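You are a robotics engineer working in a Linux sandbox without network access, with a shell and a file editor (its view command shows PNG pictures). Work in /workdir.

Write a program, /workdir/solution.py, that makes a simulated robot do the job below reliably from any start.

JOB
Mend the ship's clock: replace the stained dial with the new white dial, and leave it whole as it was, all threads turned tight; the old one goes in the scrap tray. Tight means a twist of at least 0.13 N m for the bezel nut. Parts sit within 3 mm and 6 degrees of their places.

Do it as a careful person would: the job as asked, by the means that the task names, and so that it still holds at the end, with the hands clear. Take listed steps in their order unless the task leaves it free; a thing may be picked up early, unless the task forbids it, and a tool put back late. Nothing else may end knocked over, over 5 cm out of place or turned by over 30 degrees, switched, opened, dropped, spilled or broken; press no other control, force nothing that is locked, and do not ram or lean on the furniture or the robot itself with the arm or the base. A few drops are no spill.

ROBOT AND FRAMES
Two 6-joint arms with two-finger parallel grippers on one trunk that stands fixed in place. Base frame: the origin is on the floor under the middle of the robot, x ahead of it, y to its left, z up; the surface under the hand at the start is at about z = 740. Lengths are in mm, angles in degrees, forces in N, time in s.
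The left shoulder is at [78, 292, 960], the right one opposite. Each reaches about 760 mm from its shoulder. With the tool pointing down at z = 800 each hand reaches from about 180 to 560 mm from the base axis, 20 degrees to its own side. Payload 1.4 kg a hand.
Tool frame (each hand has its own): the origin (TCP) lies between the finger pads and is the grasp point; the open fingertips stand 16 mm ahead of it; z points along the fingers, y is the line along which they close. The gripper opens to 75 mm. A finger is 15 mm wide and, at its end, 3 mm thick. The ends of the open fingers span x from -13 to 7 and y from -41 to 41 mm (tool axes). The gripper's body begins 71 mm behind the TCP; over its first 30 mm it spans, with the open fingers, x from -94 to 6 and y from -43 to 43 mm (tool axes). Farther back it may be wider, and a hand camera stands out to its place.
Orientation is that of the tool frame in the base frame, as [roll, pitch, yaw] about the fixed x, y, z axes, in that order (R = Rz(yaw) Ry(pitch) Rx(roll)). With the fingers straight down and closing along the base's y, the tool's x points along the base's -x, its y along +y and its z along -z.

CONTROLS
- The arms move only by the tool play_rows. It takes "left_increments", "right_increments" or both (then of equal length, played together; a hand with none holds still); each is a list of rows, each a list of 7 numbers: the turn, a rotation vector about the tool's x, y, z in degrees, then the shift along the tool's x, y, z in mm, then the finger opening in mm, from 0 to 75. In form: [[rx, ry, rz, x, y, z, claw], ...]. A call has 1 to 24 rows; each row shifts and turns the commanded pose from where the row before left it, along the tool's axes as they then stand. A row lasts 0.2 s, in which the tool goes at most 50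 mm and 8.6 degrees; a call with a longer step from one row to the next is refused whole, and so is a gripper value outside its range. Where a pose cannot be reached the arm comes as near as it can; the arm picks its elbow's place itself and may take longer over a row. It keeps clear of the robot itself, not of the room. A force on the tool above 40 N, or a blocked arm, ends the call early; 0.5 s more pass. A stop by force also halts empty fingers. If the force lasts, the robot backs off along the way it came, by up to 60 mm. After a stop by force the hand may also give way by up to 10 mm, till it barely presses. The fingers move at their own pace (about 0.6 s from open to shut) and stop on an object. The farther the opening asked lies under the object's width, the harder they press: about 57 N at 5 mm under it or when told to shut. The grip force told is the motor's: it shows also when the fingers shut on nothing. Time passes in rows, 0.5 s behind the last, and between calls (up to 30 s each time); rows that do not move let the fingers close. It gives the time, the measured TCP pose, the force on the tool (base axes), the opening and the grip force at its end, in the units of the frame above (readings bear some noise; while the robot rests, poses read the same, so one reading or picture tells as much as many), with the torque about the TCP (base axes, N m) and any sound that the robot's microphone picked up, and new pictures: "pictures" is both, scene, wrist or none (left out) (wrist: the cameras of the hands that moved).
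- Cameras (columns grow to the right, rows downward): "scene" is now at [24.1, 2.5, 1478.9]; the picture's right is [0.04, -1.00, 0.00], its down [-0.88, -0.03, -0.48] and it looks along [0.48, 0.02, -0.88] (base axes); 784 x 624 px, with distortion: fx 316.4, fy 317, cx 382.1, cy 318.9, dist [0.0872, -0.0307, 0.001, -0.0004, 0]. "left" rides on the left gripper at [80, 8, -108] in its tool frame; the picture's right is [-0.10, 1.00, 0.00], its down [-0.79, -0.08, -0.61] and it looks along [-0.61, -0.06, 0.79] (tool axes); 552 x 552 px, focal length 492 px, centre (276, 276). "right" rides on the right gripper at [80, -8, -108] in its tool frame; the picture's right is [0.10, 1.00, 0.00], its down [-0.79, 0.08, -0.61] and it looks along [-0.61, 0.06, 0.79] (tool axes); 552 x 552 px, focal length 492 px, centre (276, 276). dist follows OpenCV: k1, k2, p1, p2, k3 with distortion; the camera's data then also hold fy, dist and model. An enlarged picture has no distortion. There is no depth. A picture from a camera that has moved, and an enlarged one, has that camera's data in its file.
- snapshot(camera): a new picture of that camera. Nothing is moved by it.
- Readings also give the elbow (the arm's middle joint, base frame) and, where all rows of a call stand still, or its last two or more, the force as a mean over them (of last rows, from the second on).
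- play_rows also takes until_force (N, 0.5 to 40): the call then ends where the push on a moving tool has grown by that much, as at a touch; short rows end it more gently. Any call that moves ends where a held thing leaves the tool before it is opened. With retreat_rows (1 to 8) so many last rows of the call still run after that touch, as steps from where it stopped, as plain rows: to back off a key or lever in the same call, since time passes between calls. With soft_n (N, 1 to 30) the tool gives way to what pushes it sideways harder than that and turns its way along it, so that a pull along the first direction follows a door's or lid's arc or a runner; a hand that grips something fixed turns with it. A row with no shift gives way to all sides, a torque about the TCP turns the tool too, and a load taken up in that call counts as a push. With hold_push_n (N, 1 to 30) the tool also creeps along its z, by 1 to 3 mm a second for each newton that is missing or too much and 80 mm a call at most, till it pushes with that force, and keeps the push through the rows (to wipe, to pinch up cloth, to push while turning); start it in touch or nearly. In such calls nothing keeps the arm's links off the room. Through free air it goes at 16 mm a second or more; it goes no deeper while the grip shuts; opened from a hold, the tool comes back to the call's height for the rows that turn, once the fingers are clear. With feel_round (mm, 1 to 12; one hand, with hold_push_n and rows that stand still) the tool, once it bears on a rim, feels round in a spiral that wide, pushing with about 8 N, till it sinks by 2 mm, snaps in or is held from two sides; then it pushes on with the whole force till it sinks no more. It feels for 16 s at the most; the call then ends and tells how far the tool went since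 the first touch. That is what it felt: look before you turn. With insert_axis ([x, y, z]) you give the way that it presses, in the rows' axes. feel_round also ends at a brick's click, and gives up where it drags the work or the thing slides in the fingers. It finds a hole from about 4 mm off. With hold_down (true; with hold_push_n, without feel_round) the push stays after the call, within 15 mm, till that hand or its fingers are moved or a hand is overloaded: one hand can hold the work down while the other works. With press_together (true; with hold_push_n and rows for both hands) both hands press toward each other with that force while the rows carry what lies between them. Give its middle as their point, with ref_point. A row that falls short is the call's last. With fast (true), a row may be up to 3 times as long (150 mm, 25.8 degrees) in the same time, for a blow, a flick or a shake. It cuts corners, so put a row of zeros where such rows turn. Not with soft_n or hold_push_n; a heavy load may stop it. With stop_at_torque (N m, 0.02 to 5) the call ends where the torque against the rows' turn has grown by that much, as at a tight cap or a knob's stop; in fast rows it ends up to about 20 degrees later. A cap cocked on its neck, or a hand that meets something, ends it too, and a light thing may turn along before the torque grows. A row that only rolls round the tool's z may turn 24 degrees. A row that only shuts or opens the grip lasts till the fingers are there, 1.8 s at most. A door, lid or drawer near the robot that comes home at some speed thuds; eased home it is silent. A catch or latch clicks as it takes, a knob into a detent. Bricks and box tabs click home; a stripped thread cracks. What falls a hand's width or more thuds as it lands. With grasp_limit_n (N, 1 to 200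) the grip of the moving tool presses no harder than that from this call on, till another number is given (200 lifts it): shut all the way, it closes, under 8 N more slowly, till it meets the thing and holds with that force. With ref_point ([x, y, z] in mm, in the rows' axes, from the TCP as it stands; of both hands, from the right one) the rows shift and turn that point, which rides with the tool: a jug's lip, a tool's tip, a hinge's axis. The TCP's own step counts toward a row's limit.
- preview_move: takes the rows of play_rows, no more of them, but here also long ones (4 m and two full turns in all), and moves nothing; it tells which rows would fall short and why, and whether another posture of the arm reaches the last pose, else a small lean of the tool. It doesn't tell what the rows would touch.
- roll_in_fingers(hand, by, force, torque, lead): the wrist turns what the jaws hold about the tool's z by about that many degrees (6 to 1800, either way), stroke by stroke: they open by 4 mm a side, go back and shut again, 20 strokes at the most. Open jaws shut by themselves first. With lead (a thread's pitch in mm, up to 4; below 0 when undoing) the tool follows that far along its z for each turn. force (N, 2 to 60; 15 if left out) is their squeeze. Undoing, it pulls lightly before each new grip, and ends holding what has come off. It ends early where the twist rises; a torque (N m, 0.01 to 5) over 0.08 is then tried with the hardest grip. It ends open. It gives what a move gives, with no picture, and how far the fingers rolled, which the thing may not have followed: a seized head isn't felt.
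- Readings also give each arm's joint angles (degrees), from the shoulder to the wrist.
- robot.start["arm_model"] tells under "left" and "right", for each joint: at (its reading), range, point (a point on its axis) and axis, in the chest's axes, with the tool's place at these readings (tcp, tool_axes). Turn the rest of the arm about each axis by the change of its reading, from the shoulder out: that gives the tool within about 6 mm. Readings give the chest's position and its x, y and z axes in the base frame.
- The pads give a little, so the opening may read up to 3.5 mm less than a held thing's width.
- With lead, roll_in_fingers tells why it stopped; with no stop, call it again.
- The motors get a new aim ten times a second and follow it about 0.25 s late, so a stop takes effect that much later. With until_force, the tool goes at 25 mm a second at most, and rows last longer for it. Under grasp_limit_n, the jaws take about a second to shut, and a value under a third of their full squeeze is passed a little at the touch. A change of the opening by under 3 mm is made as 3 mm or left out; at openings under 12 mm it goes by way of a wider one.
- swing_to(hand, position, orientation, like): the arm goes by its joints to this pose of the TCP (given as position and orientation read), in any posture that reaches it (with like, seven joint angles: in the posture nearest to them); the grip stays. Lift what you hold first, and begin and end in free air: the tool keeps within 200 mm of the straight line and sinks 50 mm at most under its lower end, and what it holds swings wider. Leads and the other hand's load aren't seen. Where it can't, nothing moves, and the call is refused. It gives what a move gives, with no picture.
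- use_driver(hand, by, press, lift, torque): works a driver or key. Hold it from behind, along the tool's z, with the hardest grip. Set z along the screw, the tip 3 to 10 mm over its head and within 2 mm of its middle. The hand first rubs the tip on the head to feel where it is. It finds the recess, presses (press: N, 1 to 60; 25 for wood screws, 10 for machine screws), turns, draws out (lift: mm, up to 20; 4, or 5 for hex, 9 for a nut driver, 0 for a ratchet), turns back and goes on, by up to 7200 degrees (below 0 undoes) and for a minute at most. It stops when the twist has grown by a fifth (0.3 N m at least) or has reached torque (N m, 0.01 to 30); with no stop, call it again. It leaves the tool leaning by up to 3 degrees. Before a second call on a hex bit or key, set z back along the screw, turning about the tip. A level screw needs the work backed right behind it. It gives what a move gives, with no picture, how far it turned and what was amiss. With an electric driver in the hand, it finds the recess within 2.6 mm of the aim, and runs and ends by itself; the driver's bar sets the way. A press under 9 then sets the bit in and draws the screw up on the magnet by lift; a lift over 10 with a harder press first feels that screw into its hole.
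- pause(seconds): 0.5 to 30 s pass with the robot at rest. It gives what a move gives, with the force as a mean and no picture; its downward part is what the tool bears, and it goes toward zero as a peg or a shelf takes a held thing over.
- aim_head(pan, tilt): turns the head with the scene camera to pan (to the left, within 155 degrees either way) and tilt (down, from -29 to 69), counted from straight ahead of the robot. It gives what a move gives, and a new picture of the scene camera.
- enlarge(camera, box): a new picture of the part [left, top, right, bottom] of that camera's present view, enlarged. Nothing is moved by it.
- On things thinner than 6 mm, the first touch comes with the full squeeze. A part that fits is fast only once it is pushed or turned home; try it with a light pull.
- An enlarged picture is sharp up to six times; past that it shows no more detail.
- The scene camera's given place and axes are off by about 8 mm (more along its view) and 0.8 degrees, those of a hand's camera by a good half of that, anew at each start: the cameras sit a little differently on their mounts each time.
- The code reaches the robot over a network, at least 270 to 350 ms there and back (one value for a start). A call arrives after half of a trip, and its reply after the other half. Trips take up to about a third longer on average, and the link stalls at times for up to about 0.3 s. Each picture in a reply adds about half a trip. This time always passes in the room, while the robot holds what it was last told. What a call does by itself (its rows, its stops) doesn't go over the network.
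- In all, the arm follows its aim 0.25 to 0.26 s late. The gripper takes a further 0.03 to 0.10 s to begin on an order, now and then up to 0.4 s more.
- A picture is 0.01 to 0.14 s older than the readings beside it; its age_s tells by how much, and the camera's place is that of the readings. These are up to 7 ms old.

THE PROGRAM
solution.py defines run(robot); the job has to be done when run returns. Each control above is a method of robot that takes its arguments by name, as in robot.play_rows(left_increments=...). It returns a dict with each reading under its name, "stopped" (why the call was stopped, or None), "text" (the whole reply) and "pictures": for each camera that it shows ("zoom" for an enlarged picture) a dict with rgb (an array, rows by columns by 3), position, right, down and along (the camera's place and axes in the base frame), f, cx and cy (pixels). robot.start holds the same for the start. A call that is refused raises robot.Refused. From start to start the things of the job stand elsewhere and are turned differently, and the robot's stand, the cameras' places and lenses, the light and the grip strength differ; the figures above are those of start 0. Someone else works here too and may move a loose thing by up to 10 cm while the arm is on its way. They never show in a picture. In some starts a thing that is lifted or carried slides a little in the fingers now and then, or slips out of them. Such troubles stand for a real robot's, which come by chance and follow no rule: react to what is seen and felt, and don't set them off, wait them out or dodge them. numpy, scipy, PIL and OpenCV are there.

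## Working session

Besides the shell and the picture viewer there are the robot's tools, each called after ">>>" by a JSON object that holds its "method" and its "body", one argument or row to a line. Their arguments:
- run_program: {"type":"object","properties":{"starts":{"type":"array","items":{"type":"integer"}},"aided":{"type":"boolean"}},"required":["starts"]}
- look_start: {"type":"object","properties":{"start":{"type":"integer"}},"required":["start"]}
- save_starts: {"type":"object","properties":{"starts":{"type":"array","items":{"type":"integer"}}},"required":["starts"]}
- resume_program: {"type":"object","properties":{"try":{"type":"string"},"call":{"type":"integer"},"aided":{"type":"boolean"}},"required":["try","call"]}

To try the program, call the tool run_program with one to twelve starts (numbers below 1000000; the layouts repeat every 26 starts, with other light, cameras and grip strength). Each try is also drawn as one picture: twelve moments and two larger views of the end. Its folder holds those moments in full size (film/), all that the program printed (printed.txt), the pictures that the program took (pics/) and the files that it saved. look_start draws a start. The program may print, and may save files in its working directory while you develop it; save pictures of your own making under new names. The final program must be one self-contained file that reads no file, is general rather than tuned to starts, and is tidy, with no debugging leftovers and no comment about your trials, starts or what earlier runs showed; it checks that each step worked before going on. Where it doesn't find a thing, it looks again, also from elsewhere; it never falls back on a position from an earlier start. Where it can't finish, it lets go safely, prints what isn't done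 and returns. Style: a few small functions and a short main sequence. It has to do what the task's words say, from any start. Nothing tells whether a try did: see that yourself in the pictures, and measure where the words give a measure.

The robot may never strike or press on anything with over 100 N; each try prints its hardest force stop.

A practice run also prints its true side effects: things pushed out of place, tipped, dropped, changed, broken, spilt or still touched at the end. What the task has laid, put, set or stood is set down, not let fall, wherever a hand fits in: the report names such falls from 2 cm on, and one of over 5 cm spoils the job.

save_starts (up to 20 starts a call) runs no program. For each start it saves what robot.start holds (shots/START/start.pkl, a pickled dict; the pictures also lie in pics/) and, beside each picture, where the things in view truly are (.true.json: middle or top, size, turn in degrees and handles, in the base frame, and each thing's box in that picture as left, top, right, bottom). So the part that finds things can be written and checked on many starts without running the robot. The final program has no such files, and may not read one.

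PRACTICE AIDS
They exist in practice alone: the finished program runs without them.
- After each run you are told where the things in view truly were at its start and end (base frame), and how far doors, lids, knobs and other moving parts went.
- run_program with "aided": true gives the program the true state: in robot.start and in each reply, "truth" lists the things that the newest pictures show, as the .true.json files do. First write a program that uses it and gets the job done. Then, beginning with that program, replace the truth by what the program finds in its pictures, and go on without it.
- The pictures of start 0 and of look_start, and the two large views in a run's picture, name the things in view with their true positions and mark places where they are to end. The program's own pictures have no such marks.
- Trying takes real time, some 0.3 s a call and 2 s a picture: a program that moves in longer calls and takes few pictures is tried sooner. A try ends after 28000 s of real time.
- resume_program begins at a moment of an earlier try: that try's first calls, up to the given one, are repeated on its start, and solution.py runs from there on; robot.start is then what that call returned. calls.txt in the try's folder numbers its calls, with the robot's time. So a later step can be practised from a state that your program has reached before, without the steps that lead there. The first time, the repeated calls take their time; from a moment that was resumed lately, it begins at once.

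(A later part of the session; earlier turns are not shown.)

```bash
cd /workdir && sed -n 278,345p src/f_job.py; cat src/d_arm.py
```

```text
    def visit(self, part, place):
        """Bring a hand to where its camera has the freest view of a place, and spot a thing from there."""
        load = next((other for other in self.parts if other.arm), None)
        aside, stands = frame((0, 1.3 * load.held[1, 3] if load else 0, 0)), []
        spread = [flat(*(place[:2, 3] + polar(25, a)), TABLE) for a in (0, 90, 180, 270)]
        for turn, arm in product((0, 45, -45, 80, -80), [load.arm] if load else self.handiest(place)):
            heading = arm.outward(place[:, 3]) + turn
            tool = arm.aloft(tips_at((*(place[:2, 3] - polar(40, heading)), SAFE), heading, 10) @ aside)
            if arm.room(tool) > 1 and not self.table.hit_by(apply(tool, hand_points(75))):
                seen = np.mean([self.in_sight(tool @ arm.mount, part, T) for T in spread]) if part.small else 1
                stands.append((seen - 0.01 * len(stands), arm, tool))
        if not stands:
            return 0
        _, arm, tool = max(stands, key=lambda stand: stand[0])
        self.retire(arm)
        arm.claw = 0 if load else 75
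        arm.travel(tool)
        return self.spot(arm, part, place)

    def strays(self, part, last):
        """The places near a lost part's last one where the scene camera sees something unknown."""
        known = sum((near(other.pose, other.size + 12) for other in self.loose(part)), self.clutter | near(self.clock, 85))
        places = [flat(*PLAN[blob].mean(0)) for blob in blobs(self.survey().things & ~known & near(last, 300))
                  if part.small or blob.sum() * CELL ** 2 > 1200]
        yield from sorted(places, key=lambda place: norm((place - last)[:2, 3]))[:4]

    def in_clock(self, part):
        """Look for a part at its home; tells whether it is there."""
        arm = self.handiest(self.clock)[0]
        self.meet(arm, (3, 3))
        arm.travel(arm.aloft(tips_at(apply(self.clock @ part.home, (0, 0, 0)), arm.outward(self.clock[:, 3]), 5)))
        self.watch(arm)
        return self.gauge(arm, part) is not None

    def search(self, part):
        """Look for a thing at its home, where it last was, on the clock, where the scene camera sees something, and round about.

        Other edges can pass for a fallen part, so a weak fit of one counts only if there is no better.
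        """
        last = part.pose = self.pose(part)
        off, best = norm((last - self.clock)[:2, 3]), (0, last, part.astray)
        if off < 85 and self.in_clock(part):
            return True
        round_about = [frame((*polar(radius, a), 0)) @ last for radius in (80, 150) for a in range(0, 360, 4800 // radius)]
        for place in chain([last], [self.clock] * bool(off < 130), self.strays(part, last), round_about):
            quality = self.visit(part, place)
            if quality > 0.66 * part.astray:
                return True
            best = max(best, (quality, part.pose, part.astray), key=lambda find: find[0])
        quality, part.pose, part.astray = best
        return quality > 0

    def seek(self, part):
        if not self.search(part):
            raise Trouble(f'the {part.name} is lost')

    # ------------------------------------------------------------ planning

    def obstacles(self, part):
        others = [other.shape.placed(self.pose(other)) for other in (*self.parts, self.tray) if other is not part]
        return sum(others, CASE.placed(self.clock))

    def allows(self, arm, part, tool, spare):
        """Whether the arm can bring its hand to this pose from above, with something to spare."""
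        points = apply(tool, hand_points(part.opening))
        return (not self.obstacles(part).holds(points, 1.5 + spare / 4).any() and not self.table.hit_by(points)
                and min(arm.room(tool), arm.room(up(part.rise + 20) @ tool)) > max(1, spare))
# ---------------------------------------------------------------- an arm

JOINTS = [0, 1, 3, 4, 5, 6]
STRETCHED = 31  # with the elbow straighter than this, friction reads as a large force
PLAY = 0.15  # the first joint trails its motor by up to this angle
SAFE = TABLE + 140  # with the fingertips this high, they and their load clear everything
SHELF = (165, 868)  # the robot keeps its hands out of the space behind this x and under this z
BULK = np.array([(x, y, z) for y in (-46, 46) for x, z in [(7, 16), (7, -90), *np.linspace((-7, 0), (-94, -71), 15), (-7, 16)]]
                + [(90, 0, -75), (115, 0, -100)])

# Swings of the wrist's three joints, row by row. The spiral leaves them free of their friction;
# a rosette sweeps a held part to and fro over its place.
STILL = np.zeros((5, 3))
SPIRAL = [(*polar(size, 50 * k), 0.7 * size * np.sin(1.4 * k)) for k, size in enumerate([*np.linspace(1.1, 0.35, 14), 0, 0])]
ROSETTES = [[(*polar(size * np.sin(k * np.pi / 3), 17 * k), 0.8 * np.sin(1.4 * k)) for k in range(24)] + SPIRAL for size in (1.2, 1.7)]


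class Arm:
    """One arm, moved in true poses: its readings are corrected by joint offsets that come from pictures."""

    def __init__(self, robot, side):
        self.robot, self.side = robot, side
        model, chest = robot.start['arm_model'][side], frame(robot.start['chest position'])
        chest[:3, :3] = np.array(robot.start['chest axes']).T
        self.zero, self.limits = np.array(model['at'])[JOINTS], np.array(model['range'])[JOINTS]
        self.pivots = apply(chest, model['point'])[JOINTS]
        self.axes = np.array([chest[:3, :3] @ model['axis'][j] / norm(model['axis'][j]) for j in JOINTS])
        self.tool = chest @ frame(model['tcp'], Rotation.from_matrix(np.array(model['tool_axes']).T).as_rotvec(degrees=True))
        self.base = self.pivots[0, :2]
        self.offset, self.way, self.lag, self.q, self.claw = np.zeros(6), np.zeros(6), 0.0, self.zero, 75.0
        self.heard = ''
        self.note(robot.start)
        self.aim, self.rows = self.read, []
        self.lens = View(robot.start['pictures'][side])
        self.mount = inv(self.read) @ self.lens.camera

    def forward(self, q):
        return self.chain(q)[0]

    def chain(self, q, point=(0, 0, 0)):
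        """The tool's pose, and how a degree of each joint shifts a point in its frame (mm) and turns it (quarter degrees)."""
        T, axes, pivots = np.eye(4), [], []
        for axis, pivot, angle in zip(self.axes, self.pivots, q - self.zero):
            axes.append(T[:3, :3] @ axis)
            pivots.append(apply(T, pivot))
            step = frame(turn=axis * angle)
            step[:3, 3] = pivot - step[:3, :3] @ pivot
            T = T @ step
        T = T @ self.tool
        return T, np.vstack([np.radians(np.cross(axes, apply(T, point) - pivots)).T, 4 * np.array(axes).T])

    def outward(self, point):
        return bearing(point[:2] - self.base)

    def inverse(self, T, q=None):
        """The joint angles for a pose, and how far they miss it."""
        if q is None:
            q = np.array([self.outward(T[:, 3]) * self.axes[0, 2], 35, 85, 55, 90, 0])
            q[5] = wrap(heading_of(T) - heading_of(self.forward(q))) * np.sign(self.axes[5, 2])
        for _ in range(20):
            now, J = self.chain(q)
            miss = np.r_[T[:3, 3] - now[:3, 3], 4 * unframe(T @ inv(now))[3:]]
            if norm(miss) < 0.01:
                break
            step = np.linalg.solve(J.T @ J + 0.01 * np.eye(6), J.T @ miss)
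            q = q + step * min(1, 15 / abs(step).max())
        return q, norm(miss)

    def room(self, T):
        """What is left at this pose, in degrees to a joint's end or mm to the robot's body; below 0 it is out of reach."""
        reach = norm(T[:2, 3] - self.base)
        if reach > 640:
            return -99
        q, miss = self.inverse(T)
        q = q - self.offset
        joints = min((q - self.limits[:, 0]).min(), (self.limits[:, 1] - q).min(), (q[2] - STRETCHED) / 1.5)
        shelf = (apply(self.forward(q), BULK)[:, [0, 2]] - SHELF).max(1).min()
        return -miss if miss > 0.5 else min(joints, shelf, reach - 180)

    def note(self, reply):
        self.reply, self.width = reply, reply[self.side + '_width']
        self.heard += ''.join(line for line in reply['text'].splitlines() if line.startswith('heard'))
        turn = Rotation.from_euler('xyz', reply[self.side + '_orientation'], degrees=True)
        self.read = frame(reply[self.side + '_position'], turn.as_rotvec(degrees=True))
        q = self.inverse(self.read, np.array(reply[self.side + '_joint angles'])[JOINTS])[0]
        self.lag, self.q = np.clip(self.lag + self.q[0] - q[0], -PLAY, PLAY), q

    def pose(self, change=0):
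        return self.forward(self.q + self.offset + [self.lag, 0, 0, 0, 0, 0] + change)

    def aimed(self):
        return self.inverse(self.aim)[0]

    def queue(self, q1, shares, straight=True):
        """Add rows from the present aim to these joint angles, one for each share of the way."""
        q0, a, b = self.aimed(), self.aim[:3, 3], self.forward(q1)[:3, 3]
        for share in shares:
            T = self.forward(q0 + (q1 - q0) * share)
            if straight:
                T[:3, 3] = a + (b - a) * share
            step = unframe(inv(self.aim) @ T).tolist()
            self.rows.append([*step[3:], *step[:3], float(self.claw)])
            self.aim = T
        self.way = np.where(abs(q1 - q0) > 0.04, np.sign(q1 - q0), self.way)

    def toward(self, T, speed=40.0, turn=8.0, straight=True):
        """Add rows to a true pose, of at most speed mm and turn degrees each."""
        q0, q1 = self.aimed(), self.inverse(T)[0] - self.offset
        poses = [self.forward(q0 + (q1 - q0) * k / 4) for k in range(5)]
        steps = np.array([unframe(inv(a) @ b) for a, b in zip(poses, poses[1:])])
        count = int(4 * max(norm(steps[:, :3], axis=1).max() / speed, norm(steps[:, 3:], axis=1).max() / turn)) + 1
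        self.queue(q1, np.arange(1, count + 1) / count, straight)

    def along(self, poses):
        """Add a row for each true pose."""
        for T in poses:
            self.queue(self.inverse(T)[0] - self.offset, [1])

    def weave(self, swings, step=np.zeros(6)):
        """Add rows in which the joints go on by step while the wrist swings."""
        q = self.aimed()
        for share, swing in zip(np.sin(np.linspace(0, np.pi / 2, len(swings) + 1))[1:], swings):
            self.queue(q + share * step + (0, 0, 0, *swing), [1])
        self.way = np.where(abs(step) > 0.04, np.sign(step), self.way)

    def wait(self, count=1, claw=None):
        self.claw = self.claw if claw is None else claw
        self.rows += [[0, 0, 0, 0, 0, 0, float(self.claw)]] * count

    def play(self, **options):
        """Play the rows that have been added; tells whether they all ran."""
        rows, self.rows = self.rows, []
        for first in range(0, len(rows), 24):
            try:
                self.note(self.robot.play_rows(**{self.side + '_increments': rows[first:first + 24]}, **options))
            except self.robot.Refused as refusal:
                for row in reversed(rows[first:]):
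                    self.aim = self.aim @ inv(frame(row[3:6], row[:3]))
                raise Trouble(refusal) from None
            if self.reply['stopped'] or 'out of reach' in self.reply['text']:
                self.aim = self.read
                return False
        return True

    def go(self, **options):
        if not self.play(**options):
            raise Trouble(self.reply['stopped'] or 'a pose was out of reach')

    def move(self, T, speed=25.0):
        self.toward(T, speed)
        self.wait()
        self.go()

    def slide(self, height):
        """Move the aim straight up or down, slowly; tells whether it has got there."""
        self.queue(self.inverse(up(height) @ self.aim)[0], [0.3, 0.7, 1, 1])
        return self.play()

    def touch_down(self):
        """Sink till the fingertips stand on something; returns its height."""
        for _ in range(3):
            before = self.pose()[2, 3]
            self.slide(-6)
            if before - self.pose()[2, 3] < 3:
                break
        return apply(self.pose(), FINGER_HULLS[0])[:, 2].min()

    def aloft(self, T):
        """T raised to the safe height, and drawn in as far as the arm's reach asks."""
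        T = up(max(0, SAFE - apply(T, (0, 0, TIP))[2])) @ T
        inward = flat(*polar(-8, self.outward(T[:, 3])), 0)
        return next((far for far in (np.linalg.matrix_power(inward, k) @ T for k in range(16)) if self.room(far) > 2), T)

    def travel(self, T):
        """Up, across and down to T."""
        self.toward(self.aloft(self.forward(self.aimed() + self.offset)), 30)
        self.toward(self.aloft(T), straight=False)
        self.move(T, 30)

    def ease(self, T, point=(0, 0, TIP), swings=STILL):
        """A short, slow step that brings a point of the tool to its place at T.

        Friction would swallow the order of a big joint that turns back, so these only go on as they last went.
        A swinging wrist has no such friction, and takes over the first joint's small steps.
        """
        now, J = self.pose(), self.chain(self.q + self.offset, point)[1]
        miss = np.r_[apply(T, point) - apply(now, point), 4 * unframe(T @ inv(now))[3:]]
        weight = np.array([5, 5, 1, 0.4, 0.4, 0.6])
        way = self.way * [1, 1, 1, swings is STILL, 0, 0] * (norm(miss[:2]) < 5)
        J[:, 0] *= swings is STILL or norm(miss[:2]) > 3
        bounds = np.where(way > 0, 0, -np.inf), np.where(way < 0, 0, np.inf)
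        step = lsq_linear(J * weight[:, None], miss * weight, bounds, 'bvls').x
        self.weave(swings, step / max(1, abs(step).max() / 8))
        self.go()

    def line_up(self, T):
        """Ease to T till the fingertips are close to it sideways."""
        for _ in range(3):
            if norm(apply(T - self.pose(), (0, 0, TIP))[:2]) > 3.5:
                self.ease(T)

    def grip(self, claw, **options):
        self.wait(2, claw)
        self.go(**options)
        return self.width

    def part_from(self, opening):
        """Take the pressure off, open and rise."""
        self.toward(up(-2) @ self.pose(), 6)
        self.wait(2)
        self.grip(opening)
        self.move(up(20) @ self.pose(), 8)

    def look(self, point=None, size=0):
        """A new picture; with a point, an enlarged one of size mm around it."""
        if point is None:
            view = View(self.robot.snapshot(camera=self.side)['pictures'][self.side])
        else:
            point, full = apply(inv(self.pose() @ self.mount), point), len(self.lens.rgb)
            side = int(np.clip(max(size, 70) * self.lens.f / point[2], full / 5, full))
            left, top = np.clip(self.lens.pixels(point) - side / 2, 0, full - side).astype(int).tolist()
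            view = View(self.robot.enlarge(camera=self.side, box=[left, top, left + side, top + side])['pictures']['zoom'])
        margin = int(2 + 2 * view.f / self.lens.f)
        for sign in (-1, 1):
            for hull in FINGER_HULLS:
                view.cover(apply(inv(self.mount), (hull + [0, self.width / 2, 0]) * [1, sign, 1]), margin)
        view.cover(apply(inv(self.mount), PALM), margin)
        return view

    def find_mount(self):
        """Measure how the camera sits on the hand from the outline of the fingers."""
        view = View(self.robot.snapshot(camera=self.side)['pictures'][self.side])
        given = inv(view.camera) @ self.read
        quality, x = locate(view, fingers(self.width), lambda x: frame(x[:3], x[3:]) @ given, [6, 6, 8, 0.4, 0.4, 0.4], 12,
                            [(0, 0, z) for z in range(-16, 17, 4)], 2)
        self.mount = inv(frame(x[:3], x[3:]) @ given)
        return quality

    def sight(self, view, shape, place, loose=(0.3, 0.2), drift=0.3, span=6, variants=((),), tries=1):
        """Fit a thing that lies level near place (give or take loose: mm, degrees), and the joint offsets with it.

        Returns the fit's quality, the thing's pose and the offsets.
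        """
        def moved(x):
            return place @ flat(x[1], x[2], 0, x[0])
        quality, x = locate(view, shape, lambda x: inv(self.pose(x[3:]) @ self.mount) @ moved(x),
                            [loose[1], loose[0], loose[0]] + [drift] * 6, span, variants, tries)
        return quality, moved(x), self.offset + x[3:]

    def find(self, view, part, guess, loose, span, turns, heights=(0,), tilts=(0,)):
        """Fit a part near guess, give or take loose: mm sideways, mm in height, degrees of tilt and degrees of turn.

        Returns the fit's quality and the part's pose.
        """
        def moved(x):
            turn, lie = flat(0, 0, 0, x[0]), attitude(guess)
            return frame(guess[:3, 3] + x[1:4], (*x[4:], 0)) @ (turn @ lie if part.small else lie @ turn)
        eye = inv(self.pose() @ self.mount)
        quality, x = locate(view, part.shape, lambda x: eye @ moved(x), np.array(loose)[[3, 0, 0, 1, 2, 2]], span,
                            list(product(turns, [0], [0], heights, tilts, tilts)), 4)
        return quality, moved(x)
```

```bash
cd /workdir && cat src/a_geom.py src/b_shapes.py src/c_vision.py src/e_table.py
```

```text
"""Mend the ship's clock: take it apart, change the dial and build it up again.

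The arms' readings are off by millimetres and degrees, so every part is found by fitting its
outline to a hand camera's picture, and each such fit also corrects the joint angles of that arm.
Poses are 4 x 4 matrices in the base frame; lengths are in mm, angles in degrees.
"""
from functools import lru_cache
from itertools import chain, islice, product

import cv2
import numpy as np
from numpy.linalg import inv, norm
from scipy.ndimage import maximum_filter1d
from scipy.optimize import lsq_linear
from scipy.spatial.transform import Rotation

TABLE = 740.0
TIP = 16.0  # the fingertips stand this far ahead of the TCP


class Trouble(Exception):
    """A step has not worked."""


# ---------------------------------------------------------------- poses

def frame(shift=(0, 0, 0), turn=(0, 0, 0)):
    T = np.eye(4)
    T[:3, :3] = cv2.Rodrigues(np.radians(np.array(turn, float)))[0]
    T[:3, 3] = shift
    return T


def unframe(T):
    return np.r_[T[:3, 3], Rotation.from_matrix(T[:3, :3]).as_rotvec(degrees=True)]


def flat(x, y, z, yaw=0):
    return frame((x, y, z), (0, 0, yaw))


def attitude(T):
    return frame(-T[:3, 3]) @ T


def up(height):
    return frame((0, 0, height))


def apply(T, points):
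    return np.asarray(points) @ T[:3, :3].T + T[:3, 3]


def bearing(vector):
    return np.degrees(np.arctan2(vector[1], vector[0]))


def yaw_of(T):
    return bearing(T[:3, 0])


def tilt_of(T):
    return np.degrees(np.arccos(np.clip(T[2, 2], -1, 1)))


def wrap(angle):
    return (angle + 180) % 360 - 180


def polar(radius, angle):
    return radius * np.array([np.cos(np.radians(angle)), np.sin(np.radians(angle))])


def tips_at(point, heading, lean=0):
    """The tool pose with the fingertips at point, the camera facing heading and the fingers leaning that way."""
    return flat(*point, heading) @ frame(turn=(0, 180 - lean, 0)) @ up(-TIP)


def heading_of(tool):
    return bearing(tool[:3, 1]) - 90


# ---------------------------------------------------------------- the parts' shapes

def ring(x, y, radius, z, start=0, sweep=360):
    """Edge points (place and direction) on a level circle."""
    count = int(max(40, 2.5 * radius) * sweep / 360 + 1)
    cos, sin = polar(1, start + sweep * (np.arange(count) + 0.5) / count)
    return np.c_[x + radius * cos, y + radius * sin, np.full(count, z), -sin, cos, 0 * cos]


def path(*corners, gap=2.0):
    """Edge points on straight lines from corner to corner."""
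    pieces = []
    for a, b in zip(np.array(corners, float), np.array(corners[1:], float)):
        count = int(norm(b - a) / gap + 1)
        pieces.append(np.c_[a + np.outer((np.arange(count) + 0.5) / count, b - a), np.tile((b - a) / norm(b - a), (count, 1))])
    return np.vstack(pieces)


class Shape:
    """Edges, upright cylinders (x, y, radius, low, high) whose sides show, and tubes (with a bore) that hide edges."""

    def __init__(self, edges, sides=(), tubes=()):
        self.edges, self.sides, self.tubes = np.vstack(edges), list(sides), list(tubes)
        self.middle = self.edges[:, :3].mean(0)

    def __add__(self, other):
        return Shape([self.edges, other.edges], self.sides + other.sides, self.tubes + other.tubes)

    def placed(self, T):
        def shifted(x, y, radius, low, high, *bore):
            x, y, z = apply(T, (x, y, 0))
            return (x, y, radius, low + z, high + z, *bore)
        edges = np.c_[apply(T, self.edges[:, :3]), self.edges[:, 3:] @ T[:3, :3].T]
        return Shape([edges], [shifted(*s) for s in self.sides], [shifted(*t) for t in self.tubes])

    def behind(self, other):
        return Shape([self.edges], self.sides, self.tubes + other.tubes)

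    def lowest(self, T):
        return apply(T, self.edges[:, :3])[:, 2].min()

    def grounded(self, T):
        """T's attitude, with the shape's lowest point at height 0."""
        return up(-self.lowest(attitude(T))) @ attitude(T)

    def holds(self, points, margin):
        """Which points lie in the tubes, widened by margin."""
        inside = np.zeros(points.shape[:-1], bool)
        for x, y, radius, low, high, bore in self.tubes:
            off = (points[..., 0] - x) ** 2 + (points[..., 1] - y) ** 2
            inside |= ((off < (radius + margin) ** 2) & (off >= (bore and max(0, bore - margin)) ** 2)
                       & (points[..., 2] > low - 0.01) & (points[..., 2] < high - 0.3))
        return inside

    def seen(self, T):
        """The edge points that a camera sees, if T is the shape's pose in its frame."""
        eye, edges = inv(T)[:3, 3], [self.edges]
        for x, y, radius, low, high in self.sides:
            away = eye[:2] - (x, y)
            for sign in (-1, 1):
                foot = polar(radius, bearing(away) + sign * np.degrees(np.arccos(min(1, radius / norm(away))))) + (x, y)
                edges.append(path((*foot, low), (*foot, high), gap=np.clip((high - low) / 8, 0.7, 3)))
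        edges = np.vstack(edges)
        rays = eye - edges[:, :3]
        rays = edges[:, None, :3] + (rays / norm(rays, axis=1)[:, None])[:, None] * np.r_[0:16:0.8, 16:110:2.5][:, None]
        return edges[~self.holds(rays, -0.3).any(1)]


def fingers(opening):
    """The outline of both fingers in the tool frame."""
    one = np.vstack([path((6.85, 2.26, 16.1), (6.7, 7.4, -11.55), (6.5, 16.55, -32.85)),
                     path((4.7, 0.13, 15.7), (-4.4, 0.18, 15.7), (-16.7, 0.14, 1.95), (-26.4, 0.72, -9)),
                     path((5.96, 0.08, 15.5), (6.4, 2.3, 16.07), gap=0.6)]) + [0, opening / 2, 0, 0, 0, 0]
    return Shape([one, one * [1, -1, 1, 1, -1, 1]])


FINGER_HULLS = (np.array([(6.4, 0, 16), (6.9, 2.3, 16.1), (-4.4, 0, 16), (6.7, 7.4, -11.5), (8, 0, -11.5), (-27, 0, -9)]),
                np.array([(6.7, 7.4, -11.5), (8, 0, -11.5), (-27, 0, -9), (6.5, 34, -70), (10, 0, -70), (-72, 0, -70)]))
PALM = np.array([(6, -70, -58), (6, 70, -58), (6, -70, -110), (6, 70, -110)])


@lru_cache
def hand_points(opening):
    """Points all over the fingers and what they sweep, the body, the camera and its line of sight, in the tool frame."""
    points = [(x, side * y, TIP - h) for h in range(0, 110, 5) for x in np.arange(7, -8 - 0.9 * h, -6) for side in (-1, 1)
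              for y in np.linspace(opening / 2 * (h < 10), opening / 2 + 2.5 + 0.3 * h, 5)]
    points += [(x, y, -80) for x in range(20, 111, 15) for y in (-30, 0, 30)]
    return np.array(points + [(80 * k, 0, TIP - 124 * k) for k in np.arange(0.2, 1, 0.05)])


def clock_hand(height, bore, *blade):
    """A hand along x: its hub, and a blade with these corners (length, half width)."""
    outline = [path(*[(x, side * y, 1.2) for x, y in blade], gap=0.8) for side in (-1, 1)]
    return Shape([ring(0, 0, 6, height - 0.2), ring(0, 0, 6.05, 0.2), ring(0, 0, bore, height), ring(0, 0, bore, -0.1), *outline],
                 [(0, 0, 6.05, 1, height)], [(0, 0, 6, 0, height, 0)])


# The clock's frame: origin on the table under the arbor, y towards XII. A part's origin is under its middle.
POST_ANGLES = (30, 150, 270)
POSTS = [polar(71, a) for a in POST_ANGLES]
DOTS = [polar(36, a) for a in (20, 140, 260)] + [(6.5, 18.6), (-16, -6), (15, -18.5)]
CASE = Shape([ring(0, 0, 70.2, 3.8, a + 10, 100) for a in POST_ANGLES]
             + [ring(*p, 11.1, 3.8, a - 80, 160) for p, a in zip(POSTS, POST_ANGLES)]
             + [ring(0, 82.7, 10, 3.8, -30, 240), ring(0, 82.7, 5, 3.8), ring(0, 0, 59.7, 43.9), ring(0, 0, 46, 44.1)]
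             + [ring(*p, 3, 44.1)[::2] for p in DOTS] + [ring(*p, 4, 69.8)[::2] for p in POSTS],
             [(0, 0, 60, 10, 43)] + [side for p in POSTS for side in ((*p, 4.05, 8, 68), (*p, 2.45, 72, 85))],
             [(0, 0, 69.3, 0, 3.5, 0), (0, 0, 59.8, 0, 44, 0), (0, 0, 2.9, 44, 55, 0), (0, 82.7, 9.5, 0, 3.5, 5.5)]
             + [tube for p in POSTS for tube in ((*p, 4.1, 0, 70, 0), (*p, 2.4, 70, 86, 0))])
DIAL = Shape([ring(0, 0, 48, 11.3), ring(0, 0, 44.9, 10.8), ring(0, 0, 5.25, 1.5)], [],
             [(0, 0, 48, 0, 11, 45), (0, 0, 48, -1.6, 1.5, 5.3)])
HOUR = clock_hand(9, 3.1, (6, 1.3), (15, 1.2), (17.8, 4.1), (21, 4.1), (29, 0))
MINUTE = clock_hand(8, 1.75, (6, 1.5), (28, 1.9), (40, 0.2))
WALL = Shape([ring(0, 0, 59.9, 30.7), ring(0, 0, 53.4, 30.8), ring(0, 0, 60.05, 1.2)], [(0, 0, 60, 2, 30)], [(0, 0, 59.8, 0, 30.7, 53.5)])
LUGS = Shape([ring(*p, 9, 31.7, a - 90, 180) for p, a in zip(POSTS, POST_ANGLES)], [],
             [(*(k * p), 8.5, 26, 31.5, 0) for p in POSTS for k in (0.88, 1)])
BEZEL, UPTURNED = WALL + LUGS, WALL + LUGS.placed(up(-26))
NUT = Shape([ring(0, 0, radius, z) for radius, z in ((9.9, 13), (9.9, 4), (6.9, 0.2), (2.75, 13), (2.75, -0.1))],
            [(0, 0, 9.9, 4, 13), (0, 0, 6.9, 0, 4)], [(0, 0, 9.85, 4, 13, 0), (0, 0, 6.9, 0, 4.3, 0)])
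TRAY = Shape([path((-60, 74.5, 16), (60, 74.5, 16))], [], [(x, 72, 5, 0, 16, 0) for x in range(-72, 72, 9)])
TRAY = sum((TRAY.placed(flat(0, 0, 0, a)) for a in (90, 180, 270)), TRAY)


# ---------------------------------------------------------------- fitting outlines to pictures

class View:
    """A picture, its colour gradients and the pixels that no finger covers."""

    def __init__(self, picture):
        self.rgb, self.f = picture['rgb'], picture['f']
        self.centre = np.array([picture['cx'], picture['cy']]) - 0.5
        self.camera = frame(picture['position'])
        axes = np.array([picture[k] for k in ('right', 'down', 'along')]).T
        self.camera[:3, :3] = Rotation.from_matrix(axes).as_matrix()
        r, g, b = cv2.split(np.log(cv2.GaussianBlur(self.rgb.astype(np.float32), (0, 0), 0.8) + 20))
        self.colour = np.dstack([(r + g + b) / 3, 2 * (r - g), 0.75 * (r + g - 2 * b)])
        self.gx = cv2.Sobel(self.colour, cv2.CV_32F, 1, 0) / 8
        self.gy = cv2.Sobel(self.colour, cv2.CV_32F, 0, 1) / 8
        self.free = np.ones(self.rgb.shape[:2], np.uint8)

    def pixels(self, points):
        return points[..., :2] / np.maximum(points[..., 2:], 1) * self.f + self.centre

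    def cover(self, points, margin):
        """Mark the hull of these points (camera frame) as hidden."""
        hull = cv2.convexHull(np.clip(self.pixels(points), -8000, 8000).round().astype(np.int32))
        cv2.fillConvexPoly(self.free, hull, 0)
        cv2.polylines(self.free, [hull], True, 0, 2 * margin + 1)

    def keep(self, mask):
        """Drop the edges that do not border on a mask."""
        mask = cv2.dilate(mask.astype(np.uint8), np.ones((11, 11)))[..., None]
        self.gx, self.gy = self.gx * mask, self.gy * mask

    def shows(self, uv):
        height, width = self.free.shape
        col, row = np.clip(uv, 0, [width - 1, height - 1]).astype(int).T
        return (uv > 3).all(1) & (uv < [width - 4, height - 4]).all(1) & (self.free[row, col] > 0)

    def project(self, T, edges):
        """The pixels of edge points, and the edges' normals in the picture."""
        points = apply(T, edges[:, :3])
        uv = self.pixels(points)
        along = self.pixels(points + 0.1 * edges[:, 3:] @ T[:3, :3].T) - uv
        return uv, along[:, ::-1] * [-1, 1] / (norm(along, axis=1)[:, None] + 1e-9)

    def match(self, uv, normals, reach):
        """How far along each normal the best edge lies, and how clear it is."""
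        steps = np.arange(-2 * reach, 2 * reach + 1) / 2
        slope = 0
        for side in (-1.5, 0, 1.5):
            at = (uv + side * normals[:, ::-1] * [1, -1])[:, None] + normals[:, None] * steps[:, None]
            gx, gy = (cv2.remap(g, at.astype(np.float32), None, cv2.INTER_LINEAR) for g in (self.gx, self.gy))
            slope = slope + (gx * normals[:, None, :1] + gy * normals[:, None, 1:]) / 3
        g = norm(slope, axis=2)
        peak = np.pad((g[:, 1:-1] >= g[:, 2:]) & (g[:, 1:-1] > g[:, :-2]), ((0, 0), (1, 1)))
        k = np.argmax(peak * g / (g + 0.08) * np.exp(-0.5 * (steps / (0.6 * reach)) ** 2), 1).clip(1, len(steps) - 2)
        i = np.arange(len(k))
        a, b, c = g[i, k - 1], g[i, k], g[i, k + 1]
        offset = steps[k] + 0.25 * np.clip((a - c) / np.minimum(a - 2 * b + c, -1e-6), -1, 1)
        return offset, peak[i, k] * b ** 2 / (b ** 2 + 0.03 ** 2)


def search(view, shape, guesses, span):
    """Slide each guessed pose (camera frame) over the picture by up to span mm; returns scores and poses."""
    depth = apply(guesses[0], shape.middle)[2]
    span = span * view.f / depth
    step = int(np.clip(span / 25 + 1.5, 2, 5))
    total = np.sqrt((view.gx ** 2 + view.gy ** 2).sum(2)) + 1e-6
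    maps = []
    for cos, sin in polar(1, np.arange(8) * 22.5).T.astype(np.float32):
        g = norm(view.gx * cos + view.gy * sin, axis=2)
        m = cv2.dilate((g / total) ** 6 * g / (g + 0.04), np.ones((2 * step - 1,) * 2))
        maps.append(np.pad(np.where(view.free, cv2.GaussianBlur(m, (0, 0), 0.6 * step), 0.3), 1, constant_values=0.3))
    maps, shifts, found = np.array(maps, np.float32), np.arange(-int(span / step), span / step + 0.1).astype(int) * step, []
    for T in guesses:
        edges = shape.seen(T)
        uv, normals = view.project(T, edges[::len(edges) // 400 + 1])
        way = np.round(bearing(normals.T) / 22.5).astype(int) % 8
        cols, rows = (np.clip(uv[:, [k]].round().astype(int) + 1 + shifts, 0, maps.shape[2 - k] - 1) for k in (0, 1))
        score = maps[way[:, None, None], rows[:, :, None], cols[:, None, :]].mean(0)
        row, col = np.unravel_index(score.argmax(), score.shape)
        found.append((score.max(), frame(np.array([shifts[col], shifts[row], 0]) * depth / view.f) @ T))
    return found


def fit(view, shape, pose, sigma, x, T):
    """From x and T on, find the x (0 give or take sigma) for which pose(x) lays the shape on the picture's edges.

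    Returns how clear an edge each visible point of the outline has under it, and x.
    """
    prior = np.diag(np.array(sigma, float) ** -2)
    for reach in (0, 0, 8, 6, 4, 3, 2, 2):
        edges = shape.seen(T)
        edges = edges[view.shows(view.project(T, edges)[0])]
        if len(edges) < 12:
            return np.zeros(1), x
        uv, normals = view.project(T, edges)
        offset, weight = view.match(uv, normals, reach) if reach else (0, np.ones(len(uv)))
        here, *moved = (((view.pixels(apply(pose(x + d), edges[:, :3])) - uv) * normals).sum(1)
                        for d in np.vstack([0 * x, 1e-3 * np.eye(len(x))]))
        J, step = (np.array(moved) - here).T / 1e-3, 0 * x
        for _ in range(6):
            miss = offset - here - J @ step
            w = weight / (1 + (miss / (0.2 * reach + 0.2)) ** 2) ** 2 / 3 if reach else weight
            step = np.linalg.solve(J.T @ (J * w[:, None]) + prior, J.T @ (w * (offset - here)) - prior @ x)
        x = x + step
        T = pose(x)
    return weight * (abs(miss) < 1.3), x


def locate(view, shape, pose, sigma, span, variants=((),), tries=1):
    """Search and fit; returns the share of the outline that fits, and x. Each variant is an x to begin the search with."""
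    starts = [np.pad(np.array(x, float), (0, len(sigma) - len(x))) for x in variants]
    found = sorted(zip(search(view, shape, [pose(x) for x in starts], span), starts), key=lambda item: -item[0][0])
    fits = [(score, *fit(view, shape, pose, sigma, x, T)) for (score, T), x in found[:tries]]
    _, hits, x = max(fits, key=lambda item: item[0] * item[1].sum())
    return hits.mean(), x


def dial_turn(view, T, widest):
    """By how much, up to widest, the dial's numerals and ticks are turned from its pose T (camera frame)."""
    angles = np.arange(1440) / 4

    def ink(radii):
        uv = view.pixels(apply(T, np.array([np.c_[polar(r, angles).T, 0 * angles + 1.5] for r in radii])))
        light = cv2.remap(view.colour[..., 0], uv.astype(np.float32), None, cv2.INTER_LINEAR).mean(0)
        dark = (maximum_filter1d(light, 90, mode='wrap') - light) * (shown := view.shows(uv.reshape(-1, 2)).reshape(len(radii), -1).all(0))
        return (dark - dark.sum() / max(1, shown.sum())) * shown

    widths = np.array([2.2, 4.4, 6.5, 8.7, 4, 6.2, 8.3, 10.5, 6.2, 4, 6.2, 8.3])
    numerals = (abs(wrap(angles[:, None] - 60 + 30 * np.arange(12))) < 0.8 * widths).any(1)
    turns, dark = np.arange(-widest, widest, 0.25), ink(np.arange(29, 37))
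    turn = turns[np.argmax([np.roll(numerals, int(4 * t)) @ dark for t in turns])]
    return turn + np.angle(ink(np.arange(41.3, 43.3, 0.5)) @ np.exp(60j * np.radians(angles - turn)), deg=True) / 60


# ---------------------------------------------------------------- the table, as the scene camera sees it

CELL = 2.0
PLAN = np.stack(np.meshgrid(np.arange(150, 850, CELL), np.arange(-450, 600, CELL), TABLE, indexing='ij'), -1)[:, :, 0]
WOOD, WHITE, RED = (0.8, 0.38), (0.34, -0.1), (1.65, 0.42)  # tints, counted from the mat's


def near(pose, radius):
    return norm(PLAN[..., :2] - pose[:2, 3], axis=2) < radius


def margin_of(mask):
    return CELL * cv2.distanceTransform(np.pad(mask, 1).astype(np.uint8), cv2.DIST_L2, 5)[1:-1, 1:-1]


def blobs(mask):
    """The convex hull, as a mask, of each patch of a mask; the largest first."""
    outlines = cv2.findContours(mask.astype(np.uint8), cv2.RETR_EXTERNAL, cv2.CHAIN_APPROX_SIMPLE)[0]
    for hull in sorted(map(cv2.convexHull, outlines), key=cv2.contourArea, reverse=True)[:30]:
        yield cv2.fillConvexPoly(np.zeros(mask.shape, np.uint8), hull, 1) > 0


class Survey:
    """A plan of the table's colours."""

    def __init__(self, robot, correction):
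        self.view = View(robot.enlarge(camera='scene', box=[162, 160, 622, 500])['pictures']['zoom'])
        self.eye = inv(correction @ self.view.camera)
        uv = self.view.pixels(apply(self.eye, PLAN)).astype(np.float32)
        colour = cv2.remap(self.view.colour, uv, None, cv2.INTER_LINEAR, borderMode=cv2.BORDER_REPLICATE)
        tint = colour - np.median(colour[colour[..., 1] < np.percentile(colour[..., 1], 10) + 0.15], 0)
        self.mat, wood, self.red, grey = (norm(tint[..., 1:] - shade, axis=2) < width
                                          for shade, width in (((0, 0), 0.19), (WOOD, 0.17), (RED, 0.6), (WHITE, 0.15)))
        self.white = grey & (tint[..., 0] > 0)
        self.things = cv2.morphologyEx((~self.mat & ~wood).astype(np.uint8), cv2.MORPH_OPEN, np.ones((4, 4))) > 0
        self.area = next(blobs(self.mat))
        self.brass = self.area & (tint[..., 2] > 0.2) & ~self.red & ~wood
        leaflets = [blob for blob in blobs(self.white & ~self.area) if blob.sum() * CELL ** 2 > 15000]
        self.leaflets = sum(leaflets, np.zeros_like(self.mat))
        self.slope = TABLE + 3 * (margin_of(self.leaflets) - margin_of(~self.leaflets) + 10)

    def disc(self, mask, radius, clear):
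        """The place on the table where a mask best fills a disc, and leaves a band empty from clear on."""
        off = CELL * np.hypot(*np.ogrid[-70:71, -70:71])
        inner, band = off < radius, (off > clear) & (off < clear + 15)
        score = cv2.filter2D(mask.astype(np.float32), -1, inner / inner.sum() - band / band.sum(), borderType=cv2.BORDER_CONSTANT)
        if score.max() < 0.25:
            raise Trouble('a thing is not in sight')
        return flat(*PLAN[score > 0.97 * score.max()].mean(0))

    def find(self, shape, guess, turns, span):
        """Fit a thing within span of guess; first roughly, then finely."""
        def moved(x):
            return guess @ flat(x[1], x[2], 0, x[0])
        for turns, span in ((turns, span), (range(-10, 11, 2), 15)):
            guess = moved(locate(self.view, shape, lambda x: self.eye @ moved(x), [200, 50, 50], span, [(t,) for t in turns], 3)[1])
        return guess

    def blueness(self, points):
        col, row = self.view.pixels(apply(self.eye, points)).round().astype(int).T
        return -self.view.colour[row, col, 2].mean()

    def hit_by(self, points):
        """Whether any point lies in a leaflet or well under the table."""
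        cells = np.clip((points[:, :2] - PLAN[0, 0, :2]) / CELL, 0, np.array(self.mat.shape) - 1).astype(int)
        return (np.maximum(self.slope[tuple(cells.T)], TABLE - 15) > points[:, 2]).any()
```

```bash
cd /workdir && cat src/g_nut.py; ls runs/031_start124 runs/031_start108; cat runs/031_start124/printed.txt; cat runs/031_start108/printed.txt; ls dev; cat build.sh; cat dev/x0.py dev/x2.py
```

```text
# ---------------------------------------------------------------- the nuts

HOLD = 6.0  # the fingertips are aimed this far over the foot of a nut that they turn


class Thread:
    """A nut on its stud, and the strokes of the hand that turns it. Way 1 undoes it, way -1 does it up."""

    def __init__(self, bench, nut):
        self.bench, self.nut, self.sag = bench, nut, 0
        place, best = bench.clock @ nut.home, -99
        for lean in (0, 6, 10, 15, 20, 26, 32):
            for arm in bench.handiest(place):
                run = []
                for heading in arm.outward(place[:, 3]) + np.arange(-112, 113, 4) if 228 - 3 * lean > best else ():
                    tool = tips_at(apply(place, (0, 0, HOLD)), heading, lean)
                    run = run + [heading] if bench.allows(arm, nut, tool, 2) else []
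                    if len(run) > 15 and 4 * len(run) - 3 * lean > best:
                        best, self.arm, self.lean, self.ends = 4 * len(run) - 3 * lean, arm, lean, (run[0], run[-1])
        if best == -99:
            raise Trouble('a nut is out of reach')
        self.span = self.ends[1] - self.ends[0]

    def tool(self, heading, height=0):
        height += self.nut.out + HOLD + self.lean / 15 + self.sag
        return tips_at(apply(self.bench.clock @ self.nut.home, (0, 0, height)), heading, self.lean)

    def level(self):
        """Aim higher or lower from now on, if the hand has left its height."""
        miss = apply(self.tool(0, -self.sag) - self.arm.pose(), (0, 0, TIP))[2]
        self.sag = np.clip(self.sag + 0.5 * miss, -8, 8)

    def arc(self, way, height, pace):
        headings = np.linspace(*self.ends[::way], int(self.span / pace) + 2)[1:]
        self.arm.along([self.tool(heading, height) for heading in headings] + [self.tool(headings[-1])])

    def turn(self, way):
        """Grip and turn. A nut near the end of its thread is held down and turned slowly."""
        height, pace = (-4, 12) if self.nut.out > THREAD - 1 else (0, 23)
        self.nut.out = float(np.clip(self.nut.out + way * PITCH * self.span / 360, 0, THREAD))
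        self.arm.wait(1, 0)
        self.arc(way, height, pace)

    def back(self, way):
        self.arm.wait(1, self.nut.opening)
        self.arc(-way, 3, 23)

    def approach(self, heading):
        bench, arm = self.bench, self.arm
        bench.retire(arm)
        arm.claw = self.nut.opening
        arm.travel(self.tool(heading, 28))
        for heights in ((14,), (6, 0)):
            bench.watch(arm)
            for height in heights:
                arm.ease(self.tool(heading, height))
        self.sag = 0.6 * ((arm.aim - arm.read)[2, 3] + 2)

    def comes_off(self, heading):
        """Pull lightly at the gripped nut."""
        arm = self.arm
        arm.go(fast=True)
        before = arm.pose()
        arm.along(self.tool(heading, height) for height in (5, 10, 13, 13))
        arm.go()
        if arm.pose()[2, 3] - before[2, 3] > 4:
            self.nut.arm, self.nut.held = arm, inv(before) @ self.bench.pose(self.nut)
            return True
        arm.along([self.tool(heading)])
        return False

    def undo(self):
        arm = self.arm
        self.approach(self.ends[0])
        for count in range(int(360 * 12 / self.span)):
            self.turn(1)
            if self.nut.out == THREAD and self.comes_off(self.ends[1]):
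                return
            self.back(1)
            arm.go(fast=True)
            if count % 4 == 0:
                self.bench.watch(arm)
            self.level()
        raise Trouble('a nut does not come off')

    def do_up(self):
        arm = self.arm
        self.approach(self.ends[1])
        for count in range(int(360 * 12 / self.span)):
            self.turn(-1)
            self.back(-1)
            if not arm.play(fast=True, grasp_limit_n=30, stop_at_torque=0.14) and self.tighten():
                return self.verify()
            if count % 4 == 0:
                self.bench.watch(arm)
            self.level()
        raise Trouble('a nut does not come tight')

    def rewind(self):
        """Open, and turn back from wherever a stroke has stopped."""
        arm, (last, first) = self.arm, self.ends
        arm.wait(1, self.nut.opening)
        here = last + (heading_of(arm.pose()) - last + 20) % 360 - 20
        arm.along(self.tool(heading) for heading in np.linspace(here, first, 11))
        arm.go(fast=True, grasp_limit_n=200)

    def tighten(self):
        """Take a fresh grip and turn slowly; tells whether the nut has come tight."""
        arm, (last, first) = self.arm, self.ends
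        self.rewind()
        arm.grip(0)
        arm.along(self.tool(heading) for heading in np.arange(first, max(last, first - 110), -5))
        tight = not arm.play(stop_at_torque=0.25) and 'torque' in arm.reply['stopped']
        self.rewind()
        return tight

    def verify(self):
        """See that the tight nut is down on the bezel."""
        bench, arm, nut = self.bench, self.arm, self.nut
        arm.move(up(25) @ arm.pose(), 8)
        nut.out = 0.0
        bench.watch(arm)
        if bench.gauge(arm, nut) is None or nut.out > 3:
            raise Trouble('a nut is not down on the bezel')
        nut.out = 0.0


runs/031_start108:
calls.txt
film
film.png
pics
printed.txt
solution.py

runs/031_start124:
calls.txt
film
film.png
pics
printed.txt
solution.py
take_off: a pose was out of reach
install: the white dial does not come up
install: the white dial does not come up
install: the white dial is not in its place
install: the white dial does not come up
install: the white dial does not come up
install: the white dial does not come up
install: the white dial does not come up
install has failed for the white dial. Not done: install (white dial), install (hour hand), install (minute hand), install (bezel), screw_on (bezel nut), screw_on (bezel nut), screw_on (bezel nut)
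install: stopped in row 6 (left hand): the held thing left the tool; the commanded pose is now the measured one
install: the white dial is lost
install: the white dial is lost
install: the white dial is lost
install: the white dial is lost
install: the white dial is lost
install: the white dial is lost
install has failed for the white dial. Not done: install (white dial), install (hour hand), install (minute hand), install (bezel), screw_on (bezel nut), screw_on (bezel nut), screw_on (bezel nut)
aim.py
base0.py
bias.py
blue.py
blue2.py
cover.py
e1.py
e2.py
e3.py
f3.py
fake.py
fake2.py
fing0.py
fing1.py
fing2.py
fingm.py
flip0.py
geo1.py
joints.py
kin.py
kin1.py
lib.py
lows.py
moved.py
n1.py
offline.py
pops.py
prys.py
refit.py
rel.py
roll.py
slides.py
slips.py
spot.py
spot2.py
spot_dbg.py
spy2.py
strokes.py
sub.py
t1.py
t2.py
t3.py
t4.py
t5.py
t6.py
t7.py
tail.py
thr.py
tray24.py
upt.py
vis.py
w1.py
x0.py
x1.py
x2.py
x3.py
x4.py
x5.py
x6.py
x7.py
#!/bin/bash
cat src/[a-y]_*.py dev/tail.py "$@" > solution.py
def begin(robot):
    left, right = Arm(robot, 'left'), Arm(robot, 'right')
    T = robot.start['truth']
    c = np.mean([x['centre'] for x in T if x['name'] == 'bezel nut'], 0)
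    clock = flat(c[0], c[1], TABLE, T[0]['yaw'])
    right.move(tips_at((280, -330, 960), 0))
    whole = CASE + BEZEL.raised(44) + DIAL.raised(44)
    for k in range(3): whole = whole + on_post(NUT, k, 76)
    a = bearing(c[:2]-left.base)
    left.move(tips_at((*(c[:2]-polar(70, a)), TABLE+150), a))
    v = left.look(); free = v.free.copy(); left.find_mount(v)
    v = left.look()
    clock = left.sight(v, whole, clock, (1, .5), 2, 35, [(0,0,0,0,0,0,i,j,k) for i in (-3,0,3) for j in (-3,0,3) for k in (-3,3)], 4)
    left.move(tips_at((*(c[:2]-polar(35, a)), TABLE+110), a))
    clock = left.sight(left.look(), whole, clock)
    say(left.offset, unframe(clock))
    return left, right, clock, whole, a

LAY = {(380, 77): 0, (487, 65): 1, (390, 77): 2, (390, 44): 3, (324, -9): 4, (368, -29): 5, (273, 100): 6, (362, -40): 7, (373, 98): 8, (407, 48): 9, (367, 73): 10, (319, 55): 11, (440, 74): 12, (452, 47): 13, (269, 45): 14, (321, 9): 15, (494, 72): 16, (489, 79): 17, (434, 115): 18, (399, 22): 19, (435, 73): 20, (452, 8): 21, (370, 48): 22, (353, 31): 23, (351, 113): 24, (381, -36): 25}
def layout(robot):
    c = robot.start['truth'][0]['centre']; return LAY[min(LAY, key=lambda k: abs(k[0]-c[0])+abs(k[1]-c[1]))]
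def tr(*n): say(REC.true(*n))
def rel(part):
    return unframe(inv(B.clock @ up(part.out) @ part.home) @ part.arm.pose() @ part.held)
def trace(cls, *names):
    for name in names:
        def wrapf(f, name=name):
            def g(self, *a, **k):
                r = f(self, *a, **k)
                part = next((x for x in a if isinstance(x, Part)), getattr(self, 'nut', None))
                arm = next((x for x in a if isinstance(x, Arm)), None) or getattr(self, 'arm', None) or (part and part.arm)
                tag = name + ' ' + (part.name if part else '') + (' -> %s' % (unframe(r) if isinstance(r, np.ndarray) else r,) if name in ('gauge', 'visit', 'tighten', 'comes_off', 'lower', 'touch_down') else '')
                if part and part.arm: tag += ' rel%s h=%.1f' % (rel(part), B.height(part))
                st(arm, tag) if arm else say(tag)
                return r
            return g
        setattr(cls, name, wrapf(getattr(cls, name)))
trace(Bench, 'take', 'lift', 'release', 'hover', 'lower', 'press', 'gauge', 'visit', 'guide')
trace(Thread, 'approach', 'comes_off', 'tighten')
_play = Arm.play
def play(self, **k):
    import sys
    n = len(self.rows); ok = _play(self, **k); f = sys._getframe(2); caller = f.f_code.co_name
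    if caller in ('lift', 'press'): p = next(p for p in B.parts if p.arm is self); say('  %s rows %d' % (caller, n), rel(p), 'h=%.1f' % B.height(p), 'F', self.reply[self.side+'_force'])
    elif caller == 'touch_down': st(self, '  touch')
    elif k.get('stop_at_torque') or k.get('fast'): say('  stroke', ok, apply(self.pose(), (0, 0, TIP))-(0, 0, TABLE), '%.0f' % heading_of(self.pose()), self.width, self.reply['stopped'] or '')
    return ok
Arm.play = play
def state(b):
    return dict(parts=[(p.pose, p.out) for p in (*b.parts, b.tray)], b={k: getattr(b, k) for k in ('clock', 'correction', 'clutter')},
                arms=[{k: v for k, v in vars(a).items() if k not in ('robot', 'lens', 'reply')} for a in b.arms], berth=b.berth and b.berth[2],
                table={k: v for k, v in vars(b.table).items() if k != 'view'})
_attempt = attempt; STEP = 0; STATES = {}
def attempt(b, step, part):
    global STEP
    STATES[REC.n] = (STEP, state(b)); pickle.dump(STATES, open('states.pkl', 'wb'))
    say('STEP', STEP, step.__name__, part.name); _attempt(b, step, part); STEP += 1
    say('DONE', [x for x in REC.true(part.name, 'case')], unframe(b.pose(part)))
def setup(robot):
    global B, STEP
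    if 'RESUME' in globals():
        run_, n = RESUME; now = robot.start; robot.start = pickle.load(open('/workdir/runs/%s/log.pkl' % run_, 'rb'))[0]
        b = B = Bench(robot); SS = pickle.load(open('/workdir/runs/%s/states.pkl' % run_, 'rb')); k = max(x for x in SS if x <= n); STEP, S = SS[k]
        for p, (p.pose, p.out) in zip((*b.parts, b.tray), S['parts']): pass
        vars(b).update(S['b']); b.berth = (0, 0, S['berth']) if S['berth'] is not None else None
        for a, d in zip(b.arms, S['arms']):
            vars(a).update(d)
            if k != n: a.note(now); a.aim = a.read
        b.table = Survey.__new__(Survey); vars(b.table).update(S['table'])
    else:
        b = B = Bench(robot); look_round(b); say('begun', unframe(b.clock), [a.offset for a in b.arms]); tr('case', 'white')
    return b
def main(robot):
    b = setup(robot)
    try:
        for step, part in job(b)[STEP:]: attempt(b, step, part)
        say('ALL DONE'); builtins.print('ALL DONE')
    except Trouble as e: say('GAVE UP', e); builtins.print('GAVE UP', e); b.let_go()
    b.retire()
_seek = Bench.seek
def seek(b, part):
    try: _seek(b, part)
    finally:
        T = b.pose(part); say('SEEK', part.name, T[:3, 3], 'yaw %.0f tilt %.0f' % (yaw_of(T), tilt_of(T)), 'home' if part.pose is None else 'ASTRAY' if part.astray else '', REC.true(part.name))
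Bench.seek = seek
```

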